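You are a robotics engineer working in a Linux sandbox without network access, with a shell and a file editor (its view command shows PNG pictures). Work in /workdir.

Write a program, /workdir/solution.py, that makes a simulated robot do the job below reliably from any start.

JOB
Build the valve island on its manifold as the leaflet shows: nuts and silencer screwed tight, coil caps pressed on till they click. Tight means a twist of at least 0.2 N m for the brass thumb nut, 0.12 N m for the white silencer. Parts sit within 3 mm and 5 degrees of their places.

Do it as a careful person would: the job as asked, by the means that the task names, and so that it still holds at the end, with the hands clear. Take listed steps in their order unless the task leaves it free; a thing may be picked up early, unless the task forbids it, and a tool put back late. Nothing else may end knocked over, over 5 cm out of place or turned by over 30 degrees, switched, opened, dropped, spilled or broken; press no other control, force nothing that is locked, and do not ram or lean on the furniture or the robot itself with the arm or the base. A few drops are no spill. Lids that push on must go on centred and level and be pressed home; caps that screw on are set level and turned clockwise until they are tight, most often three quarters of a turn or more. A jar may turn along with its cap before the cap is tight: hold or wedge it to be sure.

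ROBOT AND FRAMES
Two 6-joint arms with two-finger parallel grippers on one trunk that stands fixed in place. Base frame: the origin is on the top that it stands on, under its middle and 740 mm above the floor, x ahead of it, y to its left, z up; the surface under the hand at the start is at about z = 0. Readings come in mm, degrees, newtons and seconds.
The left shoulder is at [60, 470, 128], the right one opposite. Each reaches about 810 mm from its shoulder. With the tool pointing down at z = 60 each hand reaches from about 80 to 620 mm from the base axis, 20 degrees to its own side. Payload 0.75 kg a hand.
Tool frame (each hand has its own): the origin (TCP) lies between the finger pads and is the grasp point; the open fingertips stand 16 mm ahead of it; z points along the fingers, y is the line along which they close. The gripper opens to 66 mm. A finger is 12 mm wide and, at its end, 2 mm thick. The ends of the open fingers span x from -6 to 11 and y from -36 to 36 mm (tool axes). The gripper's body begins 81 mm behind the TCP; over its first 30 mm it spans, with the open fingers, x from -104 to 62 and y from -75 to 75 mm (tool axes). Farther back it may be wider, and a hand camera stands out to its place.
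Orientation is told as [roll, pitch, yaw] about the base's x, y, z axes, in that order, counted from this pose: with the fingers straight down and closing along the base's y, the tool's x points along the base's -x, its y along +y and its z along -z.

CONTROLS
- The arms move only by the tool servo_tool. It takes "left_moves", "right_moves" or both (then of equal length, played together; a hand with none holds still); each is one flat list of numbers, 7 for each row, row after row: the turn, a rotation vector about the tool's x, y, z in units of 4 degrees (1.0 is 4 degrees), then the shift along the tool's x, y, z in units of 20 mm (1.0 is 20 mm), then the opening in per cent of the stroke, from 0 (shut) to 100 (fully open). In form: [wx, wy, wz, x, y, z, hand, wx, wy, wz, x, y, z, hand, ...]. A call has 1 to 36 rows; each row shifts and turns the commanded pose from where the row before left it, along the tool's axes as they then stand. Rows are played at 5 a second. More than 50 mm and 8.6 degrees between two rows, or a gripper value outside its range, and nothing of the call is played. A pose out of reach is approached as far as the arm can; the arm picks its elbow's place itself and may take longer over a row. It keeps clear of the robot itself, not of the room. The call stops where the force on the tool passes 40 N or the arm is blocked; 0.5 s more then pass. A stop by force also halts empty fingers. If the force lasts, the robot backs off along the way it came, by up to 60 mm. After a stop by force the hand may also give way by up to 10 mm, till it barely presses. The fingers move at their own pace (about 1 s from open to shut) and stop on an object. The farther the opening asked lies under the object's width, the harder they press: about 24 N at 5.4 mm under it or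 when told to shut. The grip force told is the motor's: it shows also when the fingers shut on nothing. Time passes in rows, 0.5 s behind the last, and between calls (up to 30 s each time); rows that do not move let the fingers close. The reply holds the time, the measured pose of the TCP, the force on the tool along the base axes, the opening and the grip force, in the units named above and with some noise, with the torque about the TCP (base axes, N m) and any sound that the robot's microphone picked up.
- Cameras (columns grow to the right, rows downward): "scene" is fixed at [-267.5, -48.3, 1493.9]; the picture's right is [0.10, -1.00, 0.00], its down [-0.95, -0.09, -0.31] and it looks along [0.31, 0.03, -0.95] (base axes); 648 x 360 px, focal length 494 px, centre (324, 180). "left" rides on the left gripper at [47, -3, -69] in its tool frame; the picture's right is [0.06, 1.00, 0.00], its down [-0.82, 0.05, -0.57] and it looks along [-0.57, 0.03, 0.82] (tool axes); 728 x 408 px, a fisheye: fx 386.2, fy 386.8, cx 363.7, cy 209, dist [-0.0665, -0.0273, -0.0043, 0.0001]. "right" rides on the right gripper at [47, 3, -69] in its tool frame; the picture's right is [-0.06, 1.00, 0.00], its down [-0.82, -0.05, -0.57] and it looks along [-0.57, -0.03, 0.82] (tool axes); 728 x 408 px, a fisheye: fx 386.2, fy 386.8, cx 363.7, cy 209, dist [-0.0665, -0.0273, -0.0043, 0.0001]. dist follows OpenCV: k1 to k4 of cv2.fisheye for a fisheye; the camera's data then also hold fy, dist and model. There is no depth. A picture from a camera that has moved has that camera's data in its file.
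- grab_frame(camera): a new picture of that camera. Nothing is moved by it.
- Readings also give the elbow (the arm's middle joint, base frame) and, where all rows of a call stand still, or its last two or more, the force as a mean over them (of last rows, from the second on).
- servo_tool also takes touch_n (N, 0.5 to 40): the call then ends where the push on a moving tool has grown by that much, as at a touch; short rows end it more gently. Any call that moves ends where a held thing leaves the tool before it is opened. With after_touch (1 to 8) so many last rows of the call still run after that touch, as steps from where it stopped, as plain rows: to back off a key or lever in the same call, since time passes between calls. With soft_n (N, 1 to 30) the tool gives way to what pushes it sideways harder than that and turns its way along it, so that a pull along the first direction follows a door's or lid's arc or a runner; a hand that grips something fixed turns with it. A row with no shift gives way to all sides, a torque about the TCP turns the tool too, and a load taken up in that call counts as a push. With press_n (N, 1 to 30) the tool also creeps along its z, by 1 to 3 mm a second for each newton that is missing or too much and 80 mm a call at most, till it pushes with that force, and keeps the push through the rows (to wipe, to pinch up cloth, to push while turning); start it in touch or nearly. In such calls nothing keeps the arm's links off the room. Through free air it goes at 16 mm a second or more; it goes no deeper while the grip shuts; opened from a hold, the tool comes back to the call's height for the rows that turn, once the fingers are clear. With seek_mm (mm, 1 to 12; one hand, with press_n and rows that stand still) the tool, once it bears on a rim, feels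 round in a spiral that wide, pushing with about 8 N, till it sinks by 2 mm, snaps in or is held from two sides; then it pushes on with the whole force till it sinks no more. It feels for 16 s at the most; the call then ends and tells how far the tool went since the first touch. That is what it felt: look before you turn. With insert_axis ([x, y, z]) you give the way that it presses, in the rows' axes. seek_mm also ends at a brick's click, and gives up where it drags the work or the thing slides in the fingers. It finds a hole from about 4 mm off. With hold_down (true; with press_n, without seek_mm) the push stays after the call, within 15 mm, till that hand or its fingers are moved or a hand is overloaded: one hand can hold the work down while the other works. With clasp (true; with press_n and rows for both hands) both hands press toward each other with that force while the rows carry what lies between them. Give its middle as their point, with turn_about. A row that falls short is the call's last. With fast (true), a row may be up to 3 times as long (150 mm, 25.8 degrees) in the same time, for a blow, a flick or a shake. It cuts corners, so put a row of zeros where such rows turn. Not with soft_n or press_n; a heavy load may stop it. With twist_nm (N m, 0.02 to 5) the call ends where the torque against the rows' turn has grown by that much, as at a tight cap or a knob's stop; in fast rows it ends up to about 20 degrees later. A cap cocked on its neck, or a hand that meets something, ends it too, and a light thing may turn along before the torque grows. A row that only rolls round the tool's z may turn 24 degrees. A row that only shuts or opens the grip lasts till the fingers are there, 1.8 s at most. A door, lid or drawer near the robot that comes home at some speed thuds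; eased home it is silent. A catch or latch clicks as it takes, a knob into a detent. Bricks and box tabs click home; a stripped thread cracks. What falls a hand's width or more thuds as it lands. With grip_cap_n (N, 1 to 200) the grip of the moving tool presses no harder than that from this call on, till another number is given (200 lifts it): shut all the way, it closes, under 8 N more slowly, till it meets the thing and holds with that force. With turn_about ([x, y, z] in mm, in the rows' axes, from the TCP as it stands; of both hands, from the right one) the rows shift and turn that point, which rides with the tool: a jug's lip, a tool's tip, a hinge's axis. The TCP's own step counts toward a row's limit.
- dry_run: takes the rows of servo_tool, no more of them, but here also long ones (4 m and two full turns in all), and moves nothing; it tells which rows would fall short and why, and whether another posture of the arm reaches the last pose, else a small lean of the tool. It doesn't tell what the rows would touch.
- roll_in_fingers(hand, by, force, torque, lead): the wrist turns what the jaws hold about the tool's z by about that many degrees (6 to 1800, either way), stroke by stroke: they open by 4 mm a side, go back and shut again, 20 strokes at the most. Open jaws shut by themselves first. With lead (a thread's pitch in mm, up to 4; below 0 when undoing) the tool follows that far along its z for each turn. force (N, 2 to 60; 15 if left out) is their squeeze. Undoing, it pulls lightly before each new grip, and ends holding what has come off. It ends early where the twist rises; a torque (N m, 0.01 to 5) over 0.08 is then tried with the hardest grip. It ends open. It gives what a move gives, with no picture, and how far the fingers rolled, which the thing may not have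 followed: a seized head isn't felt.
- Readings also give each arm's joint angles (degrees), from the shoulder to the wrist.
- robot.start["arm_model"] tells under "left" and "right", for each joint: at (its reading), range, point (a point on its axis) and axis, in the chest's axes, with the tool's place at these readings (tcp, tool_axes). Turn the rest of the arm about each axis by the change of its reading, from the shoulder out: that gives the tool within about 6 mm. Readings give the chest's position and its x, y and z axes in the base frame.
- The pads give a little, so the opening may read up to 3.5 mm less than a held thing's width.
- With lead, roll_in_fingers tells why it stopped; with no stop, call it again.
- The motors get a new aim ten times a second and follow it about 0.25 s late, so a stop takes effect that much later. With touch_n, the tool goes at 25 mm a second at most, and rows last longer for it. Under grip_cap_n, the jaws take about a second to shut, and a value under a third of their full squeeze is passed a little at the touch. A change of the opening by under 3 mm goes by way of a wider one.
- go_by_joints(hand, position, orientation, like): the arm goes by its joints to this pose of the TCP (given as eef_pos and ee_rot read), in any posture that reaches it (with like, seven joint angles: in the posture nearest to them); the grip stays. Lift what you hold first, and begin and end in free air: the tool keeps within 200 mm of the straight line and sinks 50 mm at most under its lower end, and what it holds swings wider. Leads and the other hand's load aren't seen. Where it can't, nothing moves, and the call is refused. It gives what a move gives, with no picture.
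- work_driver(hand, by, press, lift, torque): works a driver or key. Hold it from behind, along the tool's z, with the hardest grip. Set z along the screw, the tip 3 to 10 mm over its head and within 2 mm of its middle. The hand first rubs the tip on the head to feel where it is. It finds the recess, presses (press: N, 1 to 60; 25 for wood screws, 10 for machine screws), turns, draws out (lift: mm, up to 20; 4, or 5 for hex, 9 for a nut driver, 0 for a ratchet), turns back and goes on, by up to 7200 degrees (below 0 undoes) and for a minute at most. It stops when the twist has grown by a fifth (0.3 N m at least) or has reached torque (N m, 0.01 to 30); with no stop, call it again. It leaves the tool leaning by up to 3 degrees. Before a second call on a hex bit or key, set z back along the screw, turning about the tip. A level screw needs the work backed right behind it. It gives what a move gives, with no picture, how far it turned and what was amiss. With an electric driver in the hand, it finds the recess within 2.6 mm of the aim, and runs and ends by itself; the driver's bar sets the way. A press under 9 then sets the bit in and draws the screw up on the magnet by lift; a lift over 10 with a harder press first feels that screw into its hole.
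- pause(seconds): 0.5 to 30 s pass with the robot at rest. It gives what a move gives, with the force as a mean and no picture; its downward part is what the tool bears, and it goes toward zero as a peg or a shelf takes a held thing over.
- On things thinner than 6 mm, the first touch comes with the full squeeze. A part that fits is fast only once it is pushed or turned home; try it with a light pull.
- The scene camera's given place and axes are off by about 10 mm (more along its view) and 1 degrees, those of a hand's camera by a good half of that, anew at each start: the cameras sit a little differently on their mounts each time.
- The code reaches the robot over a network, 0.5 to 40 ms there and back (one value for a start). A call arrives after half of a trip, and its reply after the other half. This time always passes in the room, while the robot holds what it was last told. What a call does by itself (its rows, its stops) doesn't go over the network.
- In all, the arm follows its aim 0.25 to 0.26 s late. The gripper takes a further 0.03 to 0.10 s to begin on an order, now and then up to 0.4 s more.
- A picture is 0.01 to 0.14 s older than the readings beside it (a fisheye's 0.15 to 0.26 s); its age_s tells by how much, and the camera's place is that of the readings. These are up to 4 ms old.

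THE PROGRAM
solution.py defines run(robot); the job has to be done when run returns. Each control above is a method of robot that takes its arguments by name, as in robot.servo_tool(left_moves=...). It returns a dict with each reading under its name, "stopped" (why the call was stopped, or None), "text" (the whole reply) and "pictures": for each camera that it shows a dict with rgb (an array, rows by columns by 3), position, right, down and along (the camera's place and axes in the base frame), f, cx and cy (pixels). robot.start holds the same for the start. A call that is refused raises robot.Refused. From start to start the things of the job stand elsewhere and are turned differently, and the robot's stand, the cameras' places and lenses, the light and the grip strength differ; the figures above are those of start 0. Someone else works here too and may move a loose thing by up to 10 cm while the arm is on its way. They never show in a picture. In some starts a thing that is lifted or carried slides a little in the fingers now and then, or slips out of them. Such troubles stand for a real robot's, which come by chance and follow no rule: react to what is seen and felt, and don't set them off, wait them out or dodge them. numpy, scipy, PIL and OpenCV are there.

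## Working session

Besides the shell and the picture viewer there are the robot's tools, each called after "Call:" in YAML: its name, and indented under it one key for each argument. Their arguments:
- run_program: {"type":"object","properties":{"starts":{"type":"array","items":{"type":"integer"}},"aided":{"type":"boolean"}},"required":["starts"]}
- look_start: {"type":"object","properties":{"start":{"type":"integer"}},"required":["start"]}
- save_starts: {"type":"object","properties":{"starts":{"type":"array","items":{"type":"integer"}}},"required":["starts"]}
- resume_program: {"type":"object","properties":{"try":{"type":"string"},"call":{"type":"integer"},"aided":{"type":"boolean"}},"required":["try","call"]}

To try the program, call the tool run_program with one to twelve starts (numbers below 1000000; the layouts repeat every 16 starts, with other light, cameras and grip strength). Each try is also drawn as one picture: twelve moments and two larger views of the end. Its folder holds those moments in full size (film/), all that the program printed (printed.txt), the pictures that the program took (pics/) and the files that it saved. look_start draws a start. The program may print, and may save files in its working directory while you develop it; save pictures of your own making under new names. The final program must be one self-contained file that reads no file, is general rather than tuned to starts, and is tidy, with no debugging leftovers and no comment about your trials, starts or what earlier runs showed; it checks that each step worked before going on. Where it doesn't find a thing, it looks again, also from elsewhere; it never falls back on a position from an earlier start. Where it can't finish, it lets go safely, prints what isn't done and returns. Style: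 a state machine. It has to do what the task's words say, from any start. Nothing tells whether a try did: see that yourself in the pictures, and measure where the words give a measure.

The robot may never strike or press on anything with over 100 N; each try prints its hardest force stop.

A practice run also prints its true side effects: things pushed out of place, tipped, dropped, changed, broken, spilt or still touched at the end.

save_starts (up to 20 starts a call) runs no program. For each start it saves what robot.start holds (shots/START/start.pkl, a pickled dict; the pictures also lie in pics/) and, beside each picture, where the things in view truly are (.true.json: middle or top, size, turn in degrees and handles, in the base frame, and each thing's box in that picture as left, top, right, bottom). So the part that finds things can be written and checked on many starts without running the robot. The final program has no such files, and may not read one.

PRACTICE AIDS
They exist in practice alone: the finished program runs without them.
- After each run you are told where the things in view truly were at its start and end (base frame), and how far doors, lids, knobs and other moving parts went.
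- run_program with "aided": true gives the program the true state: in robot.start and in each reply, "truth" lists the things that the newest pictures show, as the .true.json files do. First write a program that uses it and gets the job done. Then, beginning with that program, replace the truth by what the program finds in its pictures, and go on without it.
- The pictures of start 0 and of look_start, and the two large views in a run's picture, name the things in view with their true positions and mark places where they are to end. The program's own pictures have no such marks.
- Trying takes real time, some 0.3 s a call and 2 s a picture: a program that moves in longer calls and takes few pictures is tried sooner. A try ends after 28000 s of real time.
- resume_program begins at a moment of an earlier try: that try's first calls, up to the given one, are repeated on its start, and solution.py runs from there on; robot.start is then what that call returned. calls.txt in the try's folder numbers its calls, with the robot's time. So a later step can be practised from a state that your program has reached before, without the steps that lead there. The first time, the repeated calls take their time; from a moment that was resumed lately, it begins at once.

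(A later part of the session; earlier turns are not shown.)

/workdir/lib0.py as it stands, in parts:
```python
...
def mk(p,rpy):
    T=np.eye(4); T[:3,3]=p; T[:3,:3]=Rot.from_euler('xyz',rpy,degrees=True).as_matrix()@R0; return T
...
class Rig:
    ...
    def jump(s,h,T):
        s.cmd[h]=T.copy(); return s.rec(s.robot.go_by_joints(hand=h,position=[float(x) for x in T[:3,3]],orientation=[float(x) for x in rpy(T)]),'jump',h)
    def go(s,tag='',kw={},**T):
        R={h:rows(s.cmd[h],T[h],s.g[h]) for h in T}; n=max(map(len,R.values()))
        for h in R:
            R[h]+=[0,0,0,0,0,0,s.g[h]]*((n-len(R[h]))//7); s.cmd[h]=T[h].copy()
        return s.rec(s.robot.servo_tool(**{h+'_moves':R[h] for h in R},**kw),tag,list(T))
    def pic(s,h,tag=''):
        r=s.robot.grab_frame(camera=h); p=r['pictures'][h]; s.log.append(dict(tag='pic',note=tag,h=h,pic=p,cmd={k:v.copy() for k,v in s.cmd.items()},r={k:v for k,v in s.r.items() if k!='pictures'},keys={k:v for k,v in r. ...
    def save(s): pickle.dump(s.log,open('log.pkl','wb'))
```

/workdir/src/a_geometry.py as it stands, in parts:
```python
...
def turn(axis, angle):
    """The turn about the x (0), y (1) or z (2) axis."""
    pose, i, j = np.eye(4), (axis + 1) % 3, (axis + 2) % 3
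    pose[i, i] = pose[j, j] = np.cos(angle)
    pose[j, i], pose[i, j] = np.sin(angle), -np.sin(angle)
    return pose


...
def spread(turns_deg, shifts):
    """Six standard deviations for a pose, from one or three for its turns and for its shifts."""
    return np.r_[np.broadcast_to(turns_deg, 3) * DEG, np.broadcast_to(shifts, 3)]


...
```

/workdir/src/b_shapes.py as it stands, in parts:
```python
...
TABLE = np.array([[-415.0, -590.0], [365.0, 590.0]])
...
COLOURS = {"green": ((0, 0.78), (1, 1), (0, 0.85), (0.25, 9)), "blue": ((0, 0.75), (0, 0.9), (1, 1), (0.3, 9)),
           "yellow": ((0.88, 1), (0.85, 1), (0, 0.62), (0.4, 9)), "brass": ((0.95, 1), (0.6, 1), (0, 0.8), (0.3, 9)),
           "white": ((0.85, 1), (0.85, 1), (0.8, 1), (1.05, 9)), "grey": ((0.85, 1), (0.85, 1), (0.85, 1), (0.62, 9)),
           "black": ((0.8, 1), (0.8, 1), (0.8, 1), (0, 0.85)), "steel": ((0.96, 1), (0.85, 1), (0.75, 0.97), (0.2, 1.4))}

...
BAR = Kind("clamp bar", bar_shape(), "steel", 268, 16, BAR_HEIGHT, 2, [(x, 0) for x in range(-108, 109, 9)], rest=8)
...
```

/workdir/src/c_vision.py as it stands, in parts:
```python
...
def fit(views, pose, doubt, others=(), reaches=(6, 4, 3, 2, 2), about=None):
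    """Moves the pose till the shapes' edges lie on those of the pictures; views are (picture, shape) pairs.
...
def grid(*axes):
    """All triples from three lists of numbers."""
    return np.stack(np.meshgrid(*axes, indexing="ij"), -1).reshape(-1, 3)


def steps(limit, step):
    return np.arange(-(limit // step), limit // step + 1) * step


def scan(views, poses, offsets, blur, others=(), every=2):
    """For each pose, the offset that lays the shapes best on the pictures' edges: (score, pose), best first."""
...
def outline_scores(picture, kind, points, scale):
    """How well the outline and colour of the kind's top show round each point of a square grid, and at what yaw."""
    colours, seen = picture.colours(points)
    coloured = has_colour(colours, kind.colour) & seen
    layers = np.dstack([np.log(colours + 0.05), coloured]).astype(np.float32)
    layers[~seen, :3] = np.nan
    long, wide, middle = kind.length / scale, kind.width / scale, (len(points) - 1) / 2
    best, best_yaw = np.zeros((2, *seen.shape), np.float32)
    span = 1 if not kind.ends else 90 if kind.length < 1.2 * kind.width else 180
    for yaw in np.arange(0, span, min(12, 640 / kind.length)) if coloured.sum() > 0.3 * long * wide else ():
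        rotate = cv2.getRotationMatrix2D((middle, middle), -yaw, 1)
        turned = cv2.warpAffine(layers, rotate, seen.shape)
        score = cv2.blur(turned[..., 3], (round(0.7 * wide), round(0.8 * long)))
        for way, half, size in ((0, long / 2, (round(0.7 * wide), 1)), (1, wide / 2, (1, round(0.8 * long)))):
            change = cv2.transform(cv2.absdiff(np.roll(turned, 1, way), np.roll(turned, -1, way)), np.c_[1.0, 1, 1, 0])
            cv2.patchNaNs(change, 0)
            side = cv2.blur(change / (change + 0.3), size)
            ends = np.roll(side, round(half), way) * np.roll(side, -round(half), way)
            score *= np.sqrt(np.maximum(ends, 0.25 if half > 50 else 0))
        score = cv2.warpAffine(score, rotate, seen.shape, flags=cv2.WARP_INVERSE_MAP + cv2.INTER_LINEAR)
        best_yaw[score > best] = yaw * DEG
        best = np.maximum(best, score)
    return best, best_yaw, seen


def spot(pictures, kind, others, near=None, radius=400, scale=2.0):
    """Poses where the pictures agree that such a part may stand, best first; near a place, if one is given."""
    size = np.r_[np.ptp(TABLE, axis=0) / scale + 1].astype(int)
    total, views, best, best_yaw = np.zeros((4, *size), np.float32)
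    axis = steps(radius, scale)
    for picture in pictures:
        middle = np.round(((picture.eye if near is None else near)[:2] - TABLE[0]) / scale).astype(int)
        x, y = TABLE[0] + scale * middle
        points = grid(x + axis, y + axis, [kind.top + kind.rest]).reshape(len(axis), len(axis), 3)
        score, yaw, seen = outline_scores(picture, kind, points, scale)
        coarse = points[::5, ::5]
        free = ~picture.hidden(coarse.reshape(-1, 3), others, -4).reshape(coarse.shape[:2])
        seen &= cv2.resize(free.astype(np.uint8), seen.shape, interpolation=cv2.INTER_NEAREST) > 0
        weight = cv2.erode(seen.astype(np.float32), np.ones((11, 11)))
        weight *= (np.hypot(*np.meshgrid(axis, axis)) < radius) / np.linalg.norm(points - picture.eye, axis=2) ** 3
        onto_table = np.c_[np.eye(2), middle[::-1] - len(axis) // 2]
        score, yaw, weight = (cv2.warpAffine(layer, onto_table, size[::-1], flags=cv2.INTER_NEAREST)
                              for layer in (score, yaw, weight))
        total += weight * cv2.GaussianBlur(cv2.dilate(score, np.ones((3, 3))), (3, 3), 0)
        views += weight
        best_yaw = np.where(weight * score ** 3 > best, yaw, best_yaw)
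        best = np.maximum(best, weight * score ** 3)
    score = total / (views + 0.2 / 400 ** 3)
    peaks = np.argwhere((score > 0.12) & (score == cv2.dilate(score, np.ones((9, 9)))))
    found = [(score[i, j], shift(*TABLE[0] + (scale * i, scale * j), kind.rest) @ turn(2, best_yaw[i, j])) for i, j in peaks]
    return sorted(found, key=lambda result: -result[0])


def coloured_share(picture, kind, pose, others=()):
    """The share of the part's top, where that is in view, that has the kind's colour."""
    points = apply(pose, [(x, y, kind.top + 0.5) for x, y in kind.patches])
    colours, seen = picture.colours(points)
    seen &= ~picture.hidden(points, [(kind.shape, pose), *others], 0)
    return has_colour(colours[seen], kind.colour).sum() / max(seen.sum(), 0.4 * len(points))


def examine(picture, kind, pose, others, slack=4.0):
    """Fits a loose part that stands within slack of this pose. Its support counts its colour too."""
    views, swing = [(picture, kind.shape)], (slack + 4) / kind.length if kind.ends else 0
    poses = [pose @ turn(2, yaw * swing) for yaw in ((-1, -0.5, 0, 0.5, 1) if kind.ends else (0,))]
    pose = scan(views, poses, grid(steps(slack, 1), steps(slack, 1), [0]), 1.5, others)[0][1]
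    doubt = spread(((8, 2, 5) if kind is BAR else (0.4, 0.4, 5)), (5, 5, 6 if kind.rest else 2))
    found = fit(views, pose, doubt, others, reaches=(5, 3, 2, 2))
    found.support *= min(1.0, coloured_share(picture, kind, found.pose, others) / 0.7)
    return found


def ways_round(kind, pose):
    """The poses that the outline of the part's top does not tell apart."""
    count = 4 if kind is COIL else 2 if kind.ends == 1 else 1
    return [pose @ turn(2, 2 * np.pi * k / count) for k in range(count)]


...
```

View /workdir/v/a.png

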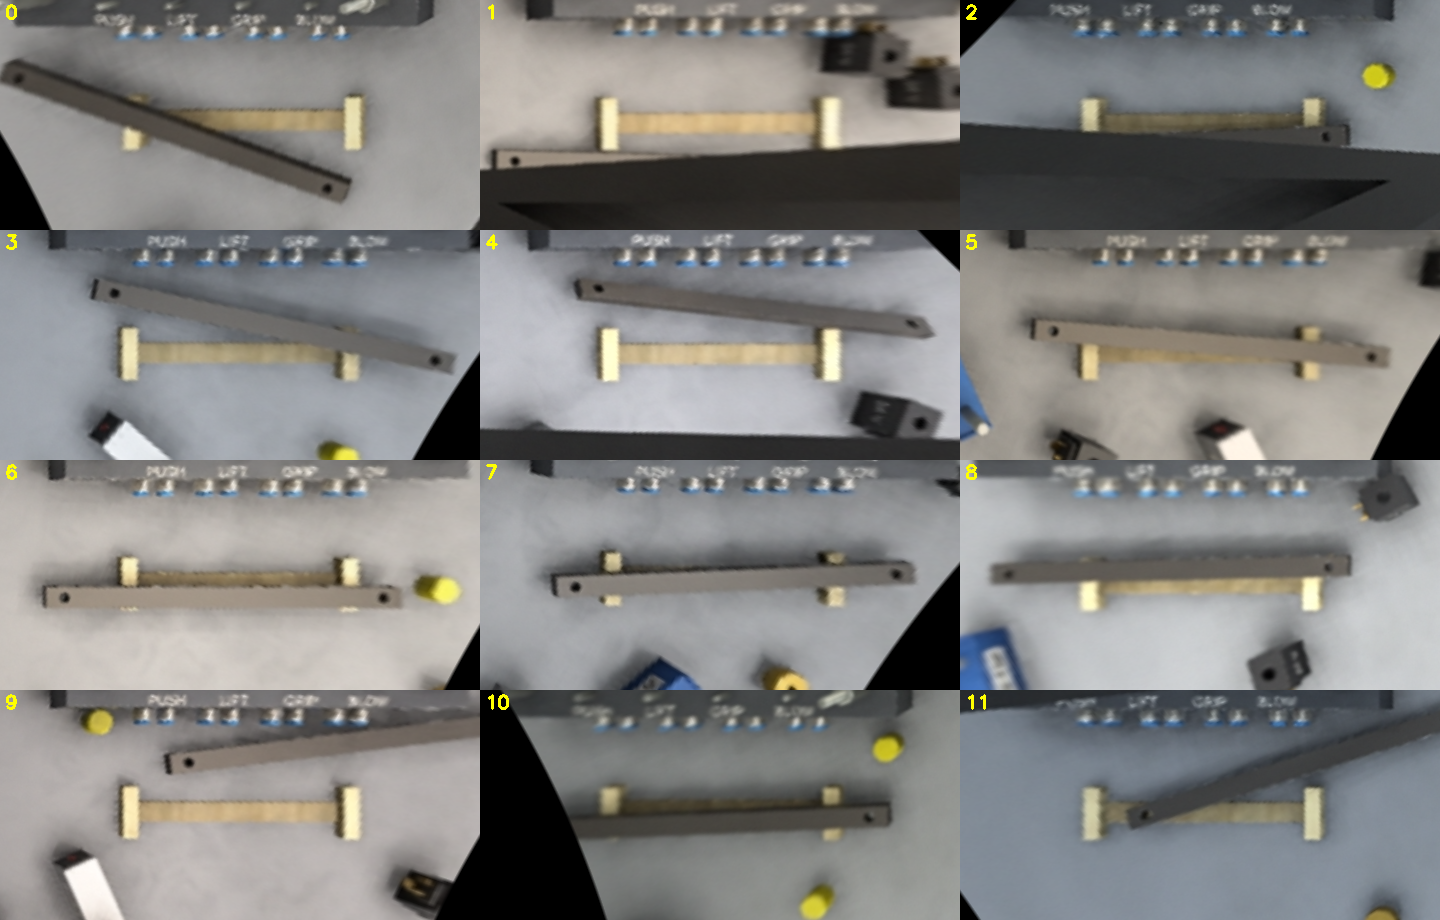

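```bash
cd /workdir; python3 - <<'E'
s=open('src/b_shapes.py').read()
s=s.replace('"steel": ((0.96, 1), (0.85, 1), (0.75, 0.97), (0.2, 1.4))','"steel": ((0.93, 1), (0.85, 1), (0.75, 1), (0.2, 1.3))')
s=s.replace('"brass": ((0.95, 1), (0.6, 1), (0, 0.8), (0.3, 9))','"brass": ((0.95, 1), (0.6, 1), (0, 0.78), (0.3, 9))')
open('src/b_shapes.py','w').write(s)
s=open('src/c_vision.py').read()
s=s.replace("near=None, radius=400, scale=2.0):","near=None, radius=370):")
s=s.replace("    size = np.r_[np.ptp(TABLE","    scale = 3.0 if kind.length > 50 else 2.0\n    size = np.r_[np.ptp(TABLE")
s=s.replace("min(12, 640 / kind.length)","min(12, 900 / kind.length)")
s=s.replace("np.maximum(ends, 0.25 if half > 50 else 0)","np.maximum(ends, 0.25 if kind is BAR and way == 0 else 0)")
s=s.replace("np.ones((11, 11)))\n        weight","np.ones((round(20 / scale),) * 2))\n        weight")
a=s.index('def examine('); b=s.index("def ways_round")
s=s[:a]+'''def examine(picture, kind, pose, others, slack=5.0):
    """Fits a loose part that stands within slack of this pose. Its support counts its colour too."""
    views, swing = [(picture, kind.shape)], (slack + 4) / kind.length
    poses = [pose @ turn(2, yaw * swing) for yaw in ((-1, -0.5, 0, 0.5, 1) if kind.ends else (0,))]
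    along = steps(16 * slack, 2) if kind is BAR else steps(slack, 1.25)
    pose = scan(views, poses, grid(along, steps(slack, 1.25), [0]) @ pose[:3, :3].T, 1.5, others, every=3)[0][1]
    doubt = spread(((8, 2, 5) if kind is BAR else (0.4, 0.4, 5)), (5, 5, 6 if kind.rest else 2))
    found = fit(views, pose, doubt, others, reaches=(9, 7, 5, 3, 2, 2) if kind is BAR else (5, 3, 2, 2))
    found.support *= min(1.0, coloured_share(picture, kind, found.pose, others) / 0.7)
    return found


'''+s[b:]
open('src/c_vision.py','w').write(s)
E
cat > solution.py <<'E'
import sys; sys.path.insert(0,'/workdir')
from lib0 import *
def run(robot):
    g=Rig(robot)
    g.jump('left',mk([250,300,300],[0,0,0]))
    T=mk([230,-110,330],[0,62,-90+180*0]); 
    g.jump('right',mk([230,-150,290],[0,-50,90]))
    g.g['left']=40
    for yaw in (0,90,180,-90,45):
        g.jump('left',mk([230,90,270],[0,0,yaw])); g.go(left=g.cmd['left']); g.pic('right',str(yaw))
    g.save()
E
(python3 t4.py 0 1 2 3 4 5 > v/o1.txt & python3 t4.py 6 7 8 9 10 11 > v/o2.txt; wait); cat v/o1.txt v/o2.txt | grep -v -e 'plate' -e 'cap' | sed 's/v3//g' | cut -c1-170
```

```text
0 blue valve 1.6 2 *0.43/0.78(0.65) *0.41/0.80(0.58)
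0 brass nut 2.1 18 0.52/0.74v2 0.45/0.32 0.44/0.34 0.39/0.88 0.39/0.39
0 clamp bar 7.0 150 0.28/0.31 0.28/0.26 0.28/0.26 0.27/0.35
0 coil 4.1 66 *0.49/0.84(0.64) 0.48/0.44(0.43) *0.45/0.80(0.47) *0.41/0.52(0.37) *0.40/0.80(0.49) *0.39/0.82(0.61) 0.35/0.55(0.37)
0 silencer 2.2 11 0.42/0.77 0.21/0.33 0.20/0.38 0.20/0.39
0 silver valve 2.5 80 *0.40/0.78(0.61) *0.34/0.56(0.46) 0.31/0.43(0.43) 0.27/0.38(0.34) 0.26/0.42(0.37)
leaflet 0.85 time 5 37 18
1 blue valve 2.1 2 *0.35/0.80(0.66)v2 *0.35/0.76(0.55)
1 brass nut 1.6 18 0.43/0.32 0.43/0.33 0.42/0.93 0.40/0.32 0.36/0.87
1 clamp bar 6.7 117 *0.29/0.84 0.28/0.35 0.26/0.21 0.26/0.23
1 coil 3.5 72 *0.46/0.85(0.57) *0.45/0.80(0.43) *0.44/0.84(0.47) *0.41/0.56(0.53) YAW179 *0.37/0.50(0.34) YAW11 0.30/0.54(0.48) 0.29/0.37(0.34)v1
1 silencer 1.7 12 0.49/0.72 0.19/0.28 0.18/0.34 0.18/0.34
1 silver valve 2.2 63 *0.43/0.89(0.68) *0.41/0.75(0.62) 0.33/0.48(0.41) 0.26/0.44(0.41) 0.26/0.48(0.45)
leaflet 0.77 time 4 34 19
2 blue valve 2.1 2 *0.44/0.71(0.57) *0.42/0.84(0.61)
2 brass nut 1.6 19 0.47/0.88 0.45/0.34 0.44/0.83 0.44/0.20 0.42/0.23
2 clamp bar 7.3 117 0.27/0.18 0.26/0.26v2 0.25/0.00 0.25/0.24
2 coil 3.6 62 *0.50/0.86(0.71) *0.45/0.86(0.55) *0.40/0.80(0.43) *0.37/0.62(0.48) 0.31/0.46(0.36) 0.30/0.44(0.43) 0.30/0.53(0.51)
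2 silencer 1.5 15 0.35/0.84v2 0.21/0.42 0.19/0.50 0.18/0.41
2 silver valve 2.1 66 *0.38/0.81(0.62) 0.31/0.47(0.43) *0.28/0.59(0.53)v2 YAW179 0.25/0.39(0.38) 0.25/0.45(0.41)
leaflet 0.74 time 3 34 18
3 blue valve 1.5 2 *0.49/0.84(0.57) *0.41/0.75(0.57)
3 brass nut 1.5 21 0.50/0.89 0.46/0.84v2 0.46/0.25 0.44/0.30 0.41/0.19
3 clamp bar 6.6 112 0.29/0.27 0.29/0.31v2 0.27/0.35 0.27/0.27
3 coil 3.6 65 *0.52/0.76(0.65) YAW180 *0.46/0.83(0.51) *0.43/0.82(0.56) *0.39/0.63(0.49) 0.33/0.44(0.43) 0.33/0.45(0.40) 0.30/0.36(0.33)
3 silencer 1.9 20 0.46/0.77 0.20/0.34 0.19/0.44 0.19/0.52
3 silver valve 2.1 76 *0.48/0.84(0.60) *0.44/0.93(0.67) 0.30/0.44(0.41) 0.29/0.47(0.41) 0.29/0.46(0.41)
leaflet 0.85 time 3 33 19
4 blue valve 2.0 2 *0.45/0.84(0.61) *0.42/0.79(0.57)
4 brass nut 1.8 17 0.47/0.92 0.47/0.85 0.43/0.29 0.34/0.23 0.31/0.35
4 clamp bar 5.8 101 *0.33/0.84 0.26/0.28 0.25/0.27v2 0.24/0.30v2
4 coil 3.2 73 *0.49/0.78(0.72) *0.44/0.84(0.60)v2 *0.39/0.82(0.57) *0.39/0.77(0.45) 0.29/0.48(0.45) 0.28/0.46(0.40) 0.27/0.39(0.30)
4 silencer 1.3 17 0.37/0.85 0.21/0.34 0.21/0.35 0.19/0.46
4 silver valve 1.9 61 *0.41/0.81(0.59) 0.36/0.44(0.43) 0.30/0.51(0.51) 0.29/0.40(0.37) 0.28/0.43(0.40)
leaflet 0.73 time 3 32 19
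5 blue valve 1.4 2 *0.45/0.86(0.73) *0.44/0.69(0.52)
5 brass nut 1.6 16 0.48/0.94 0.44/0.31 0.44/0.82 0.42/0.31 0.42/0.30
5 clamp bar 5.5 118 0.28/0.25v2 0.27/0.31 0.26/0.03 0.25/0.21
5 coil 2.5 75 *0.48/0.79(0.68) *0.44/0.61(0.47) *0.42/0.36(0.36)v2 *0.40/0.41(0.40) YAW71 *0.39/0.81(0.52) 0.38/0.43(0.35) 0.37/0.44(0.42)
5 silencer 1.5 18 0.46/0.73 0.20/0.40 0.18/0.28 0.18/0.48
5 silver valve 2.4 69 *0.44/0.84(0.61) *0.40/0.74(0.60) 0.28/0.35(0.34) 0.28/0.39(0.37) 0.27/0.46(0.42)
leaflet 0.56 time 3 28 18
6 blue valve 1.9 2 *0.44/0.76(0.51) *0.37/0.78(0.54)
6 brass nut 1.8 21 0.45/0.34 0.43/0.31 0.40/0.33 0.39/0.46 0.35/0.33
6 clamp bar 7.1 117 0.30/0.15 0.27/0.32 *0.27/0.66 0.26/0.37
6 coil 4.6 66 *0.43/0.68(0.52) *0.43/0.77(0.72) YAW180 *0.43/0.47(0.42) *0.41/0.47(0.46) YAW109 *0.39/0.44(0.44) YAW25 0.38/0.49(0.43) 0.35/0.46(0.44)
6 silencer 2.2 16 0.39/0.72 0.22/0.36 0.20/0.42 0.20/0.40
6 silver valve 2.5 68 *0.41/0.83(0.59) 0.30/0.51(0.50) *0.29/0.82(0.57) 0.27/0.47(0.46) 0.27/0.44(0.44)
leaflet 0.86 time 4 38 16
7 blue valve 2.0 2 *0.42/0.86(0.68) *0.42/0.71(0.49)
7 brass nut 1.9 16 0.45/0.25 0.45/0.85 0.43/0.30 0.41/0.88 0.38/0.30
7 clamp bar 7.3 138 0.31/0.29v2 *0.30/0.71 0.29/0.35v2 0.27/0.34
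7 coil 3.7 71 *0.44/0.36(0.35) YAW30 0.41/0.41(0.38)v2 *0.39/0.48(0.44) *0.39/0.74(0.53) *0.38/0.46(0.45) YAW12 0.35/0.28(0.26)v2 0.32/0.38(0.36)
7 silencer 2.0 24 0.48/0.74 0.20/0.51 0.20/0.50 0.17/0.48
7 silver valve 2.4 82 *0.42/0.87(0.63) *0.33/0.86(0.60) 0.30/0.44(0.40) 0.30/0.54(0.52) 0.28/0.47(0.47)
leaflet 0.55 time 4 35 17
8 blue valve 2.3 2 *0.44/0.77(0.53) *0.38/0.86(0.64)
8 brass nut 2.0 23 0.45/0.80 0.44/0.30 0.41/0.78 0.35/0.21 0.32/0.24
8 clamp bar 6.8 94 *0.27/0.67 0.27/0.27v2 0.25/0.21 0.24/0.02
8 coil 3.7 60 0.45/0.43(0.37) *0.44/0.76(0.50) 0.44/0.44(0.39) *0.40/0.83(0.58) *0.38/0.82(0.60) *0.38/0.46(0.40) YAW81 0.31/0.41(0.34)
8 silencer 1.9 15 0.37/0.68 0.24/0.35 0.21/0.35 0.20/0.40
8 silver valve 2.1 76 *0.51/0.81(0.66) *0.39/0.79(0.62) 0.27/0.46(0.42) 0.26/0.47(0.41) 0.25/0.43(0.39)
leaflet 0.78 time 3 35 19
9 blue valve 1.6 2 *0.46/0.76(0.53) *0.45/0.82(0.61)
9 brass nut 1.8 23 0.47/0.32 0.47/0.88 0.45/0.92 0.43/0.27 0.41/0.35
9 clamp bar 6.4 116 0.31/0.24 0.30/0.26 0.27/0.27 0.26/0.24
9 coil 3.0 72 *0.49/0.38(0.36) YAW92 *0.45/0.78(0.52) *0.44/0.41(0.39) YAW10 *0.42/0.77(0.46) *0.41/0.90(0.63) 0.40/0.46(0.41) 0.37/0.39(0.34)
9 silencer 1.4 20 0.39/0.68 0.24/0.36 0.20/0.34 0.17/0.37
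9 silver valve 2.0 66 *0.44/0.79(0.48) *0.36/0.75(0.53) 0.29/0.51(0.50) 0.28/0.44(0.42) 0.26/0.47(0.42)
leaflet 0.8 time 3 33 18
10 blue valve 1.6 2 *0.43/0.66(0.49) *0.35/0.77(0.59)
10 brass nut 1.5 20 0.45/0.26 0.45/0.81 0.45/0.31 0.43/0.76 0.42/0.33
10 clamp bar 6.7 137 0.30/0.28v2 0.29/0.21 *0.29/0.65 0.28/0.25
10 coil 3.2 79 *0.48/0.70(0.56) *0.42/0.82(0.58)v2 YAW180 *0.41/0.55(0.50) *0.40/0.79(0.53) 0.33/0.35(0.32) 0.31/0.34(0.34)v2 0.29/0.44(0.37)
10 silencer 1.1 17 0.48/0.73 0.22/0.43 0.22/0.44 0.21/0.57
10 silver valve 2.6 84 *0.40/0.86(0.60) *0.36/0.72(0.55) 0.28/0.33(0.32) 0.28/0.39(0.35) 0.28/0.36(0.32)
leaflet 0.76 time 3 32 19
11 blue valve 1.6 2 *0.49/0.84(0.60) *0.37/0.69(0.55)v2
11 brass nut 1.5 20 0.47/0.82 0.46/0.26 0.45/0.30 0.43/0.86 0.41/0.32
11 clamp bar 6.8 126 *0.41/0.72 0.30/0.11 0.26/0.30 0.25/0.30
11 coil 2.5 82 0.54/0.44(0.43) *0.47/0.85(0.64) *0.45/0.82(0.63) *0.45/0.60(0.51) *0.42/0.54(0.53) YAW179 *0.37/0.79(0.51) 0.36/0.56(0.46)
11 silencer 1.1 14 0.38/0.74v2 0.22/0.33 0.22/0.51 0.21/0.51
11 silver valve 1.5 65 *0.44/0.80(0.53) *0.44/0.76(0.58) 0.29/0.52(0.43) 0.28/0.47(0.46) 0.26/0.47(0.45)
leaflet 0.87 time 2 29 20
```

Call:
run_program:
  starts: [3]

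```text
start 3: the program ran to its end; ended at 20 s after 17 calls; force stops 0; side effects: none; picture: runs/008_start3/film.png
truly, at the start (base frame, mm): green seal plate middle [430.0, 439.0, 16.0], turned -90.0 degrees; blue valve middle [320.0, 363.0, 32.0], turned 84.0 degrees; black coil middle [338.0, -123.0, 15.0], turned 175.0 degrees; green seal plate middle [429.0, 387.0, 16.0], turned -90.0 degrees; silver valve middle [188.0, 358.0, 32.0], turned -47.0 degrees; black coil middle [103.0, -271.0, 15.0], turned 96.0 degrees; green seal plate middle [430.0, 327.0, 16.0], turned -90.0 degrees; silver valve middle [166.0, 124.0, 32.0], turned 139.0 degrees; black coil middle [436.0, -125.0, 15.0], turned 144.0 degrees; green seal plate middle [429.0, 271.0, 16.0], turned -96.0 degrees; blue valve middle [551.0, 464.0, 32.0], turned 49.0 degrees; black coil middle [244.0, -373.0, 15.0], turned 31.0 degrees; clamp bar middle [267.0, 25.0, 10.0], turned -102.0 degrees; yellow coil cap middle [316.0, -267.0, 7.0], turned 121.0 degrees; yellow coil cap middle [166.0, -31.0, 7.0], turned -147.0 degrees; yellow coil cap middle [414.0, -472.0, 7.0], turned -104.0 degrees
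truly, at the end (base frame, mm): green seal plate middle [430.0, 439.0, 16.0], turned -90.0 degrees; blue valve middle [320.0, 363.0, 32.0], turned 84.0 degrees; black coil middle [338.0, -123.0, 15.0], turned 175.0 degrees; green seal plate middle [429.0, 387.0, 16.0], turned -90.0 degrees; silver valve middle [188.0, 358.0, 32.0], turned -47.0 degrees; black coil middle [103.0, -271.0, 15.0], turned 96.0 degrees; green seal plate middle [430.0, 327.0, 16.0], turned -90.0 degrees; silver valve middle [166.0, 124.0, 32.0], turned 139.0 degrees; black coil middle [436.0, -125.0, 15.0], turned 144.0 degrees; green seal plate middle [429.0, 271.0, 16.0], turned -96.0 degrees; blue valve middle [551.0, 464.0, 32.0], turned 49.0 degrees; black coil middle [244.0, -373.0, 15.0], turned 31.0 degrees; clamp bar middle [267.0, 25.0, 10.0], turned -102.0 degrees; yellow coil cap middle [316.0, -267.0, 7.0], turned 121.0 degrees; yellow coil cap middle [166.0, -31.0, 7.0], turned -147.0 degrees; yellow coil cap middle [414.0, -472.0, 7.0], turned -104.0 degrees
```

```bash
cd /workdir; ls; wc -l src/*.py
```

```text
__pycache__
cam0.py
collect6.py
dev.py
fit0.py
lib0.py
old
pics
runs
shots
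solution.py
src
start0
t1.py
t2.py
t3.py
t4.py
up.py
v
  126 src/a_geometry.py
  243 src/b_shapes.py
  335 src/c_vision.py
  704 total
```

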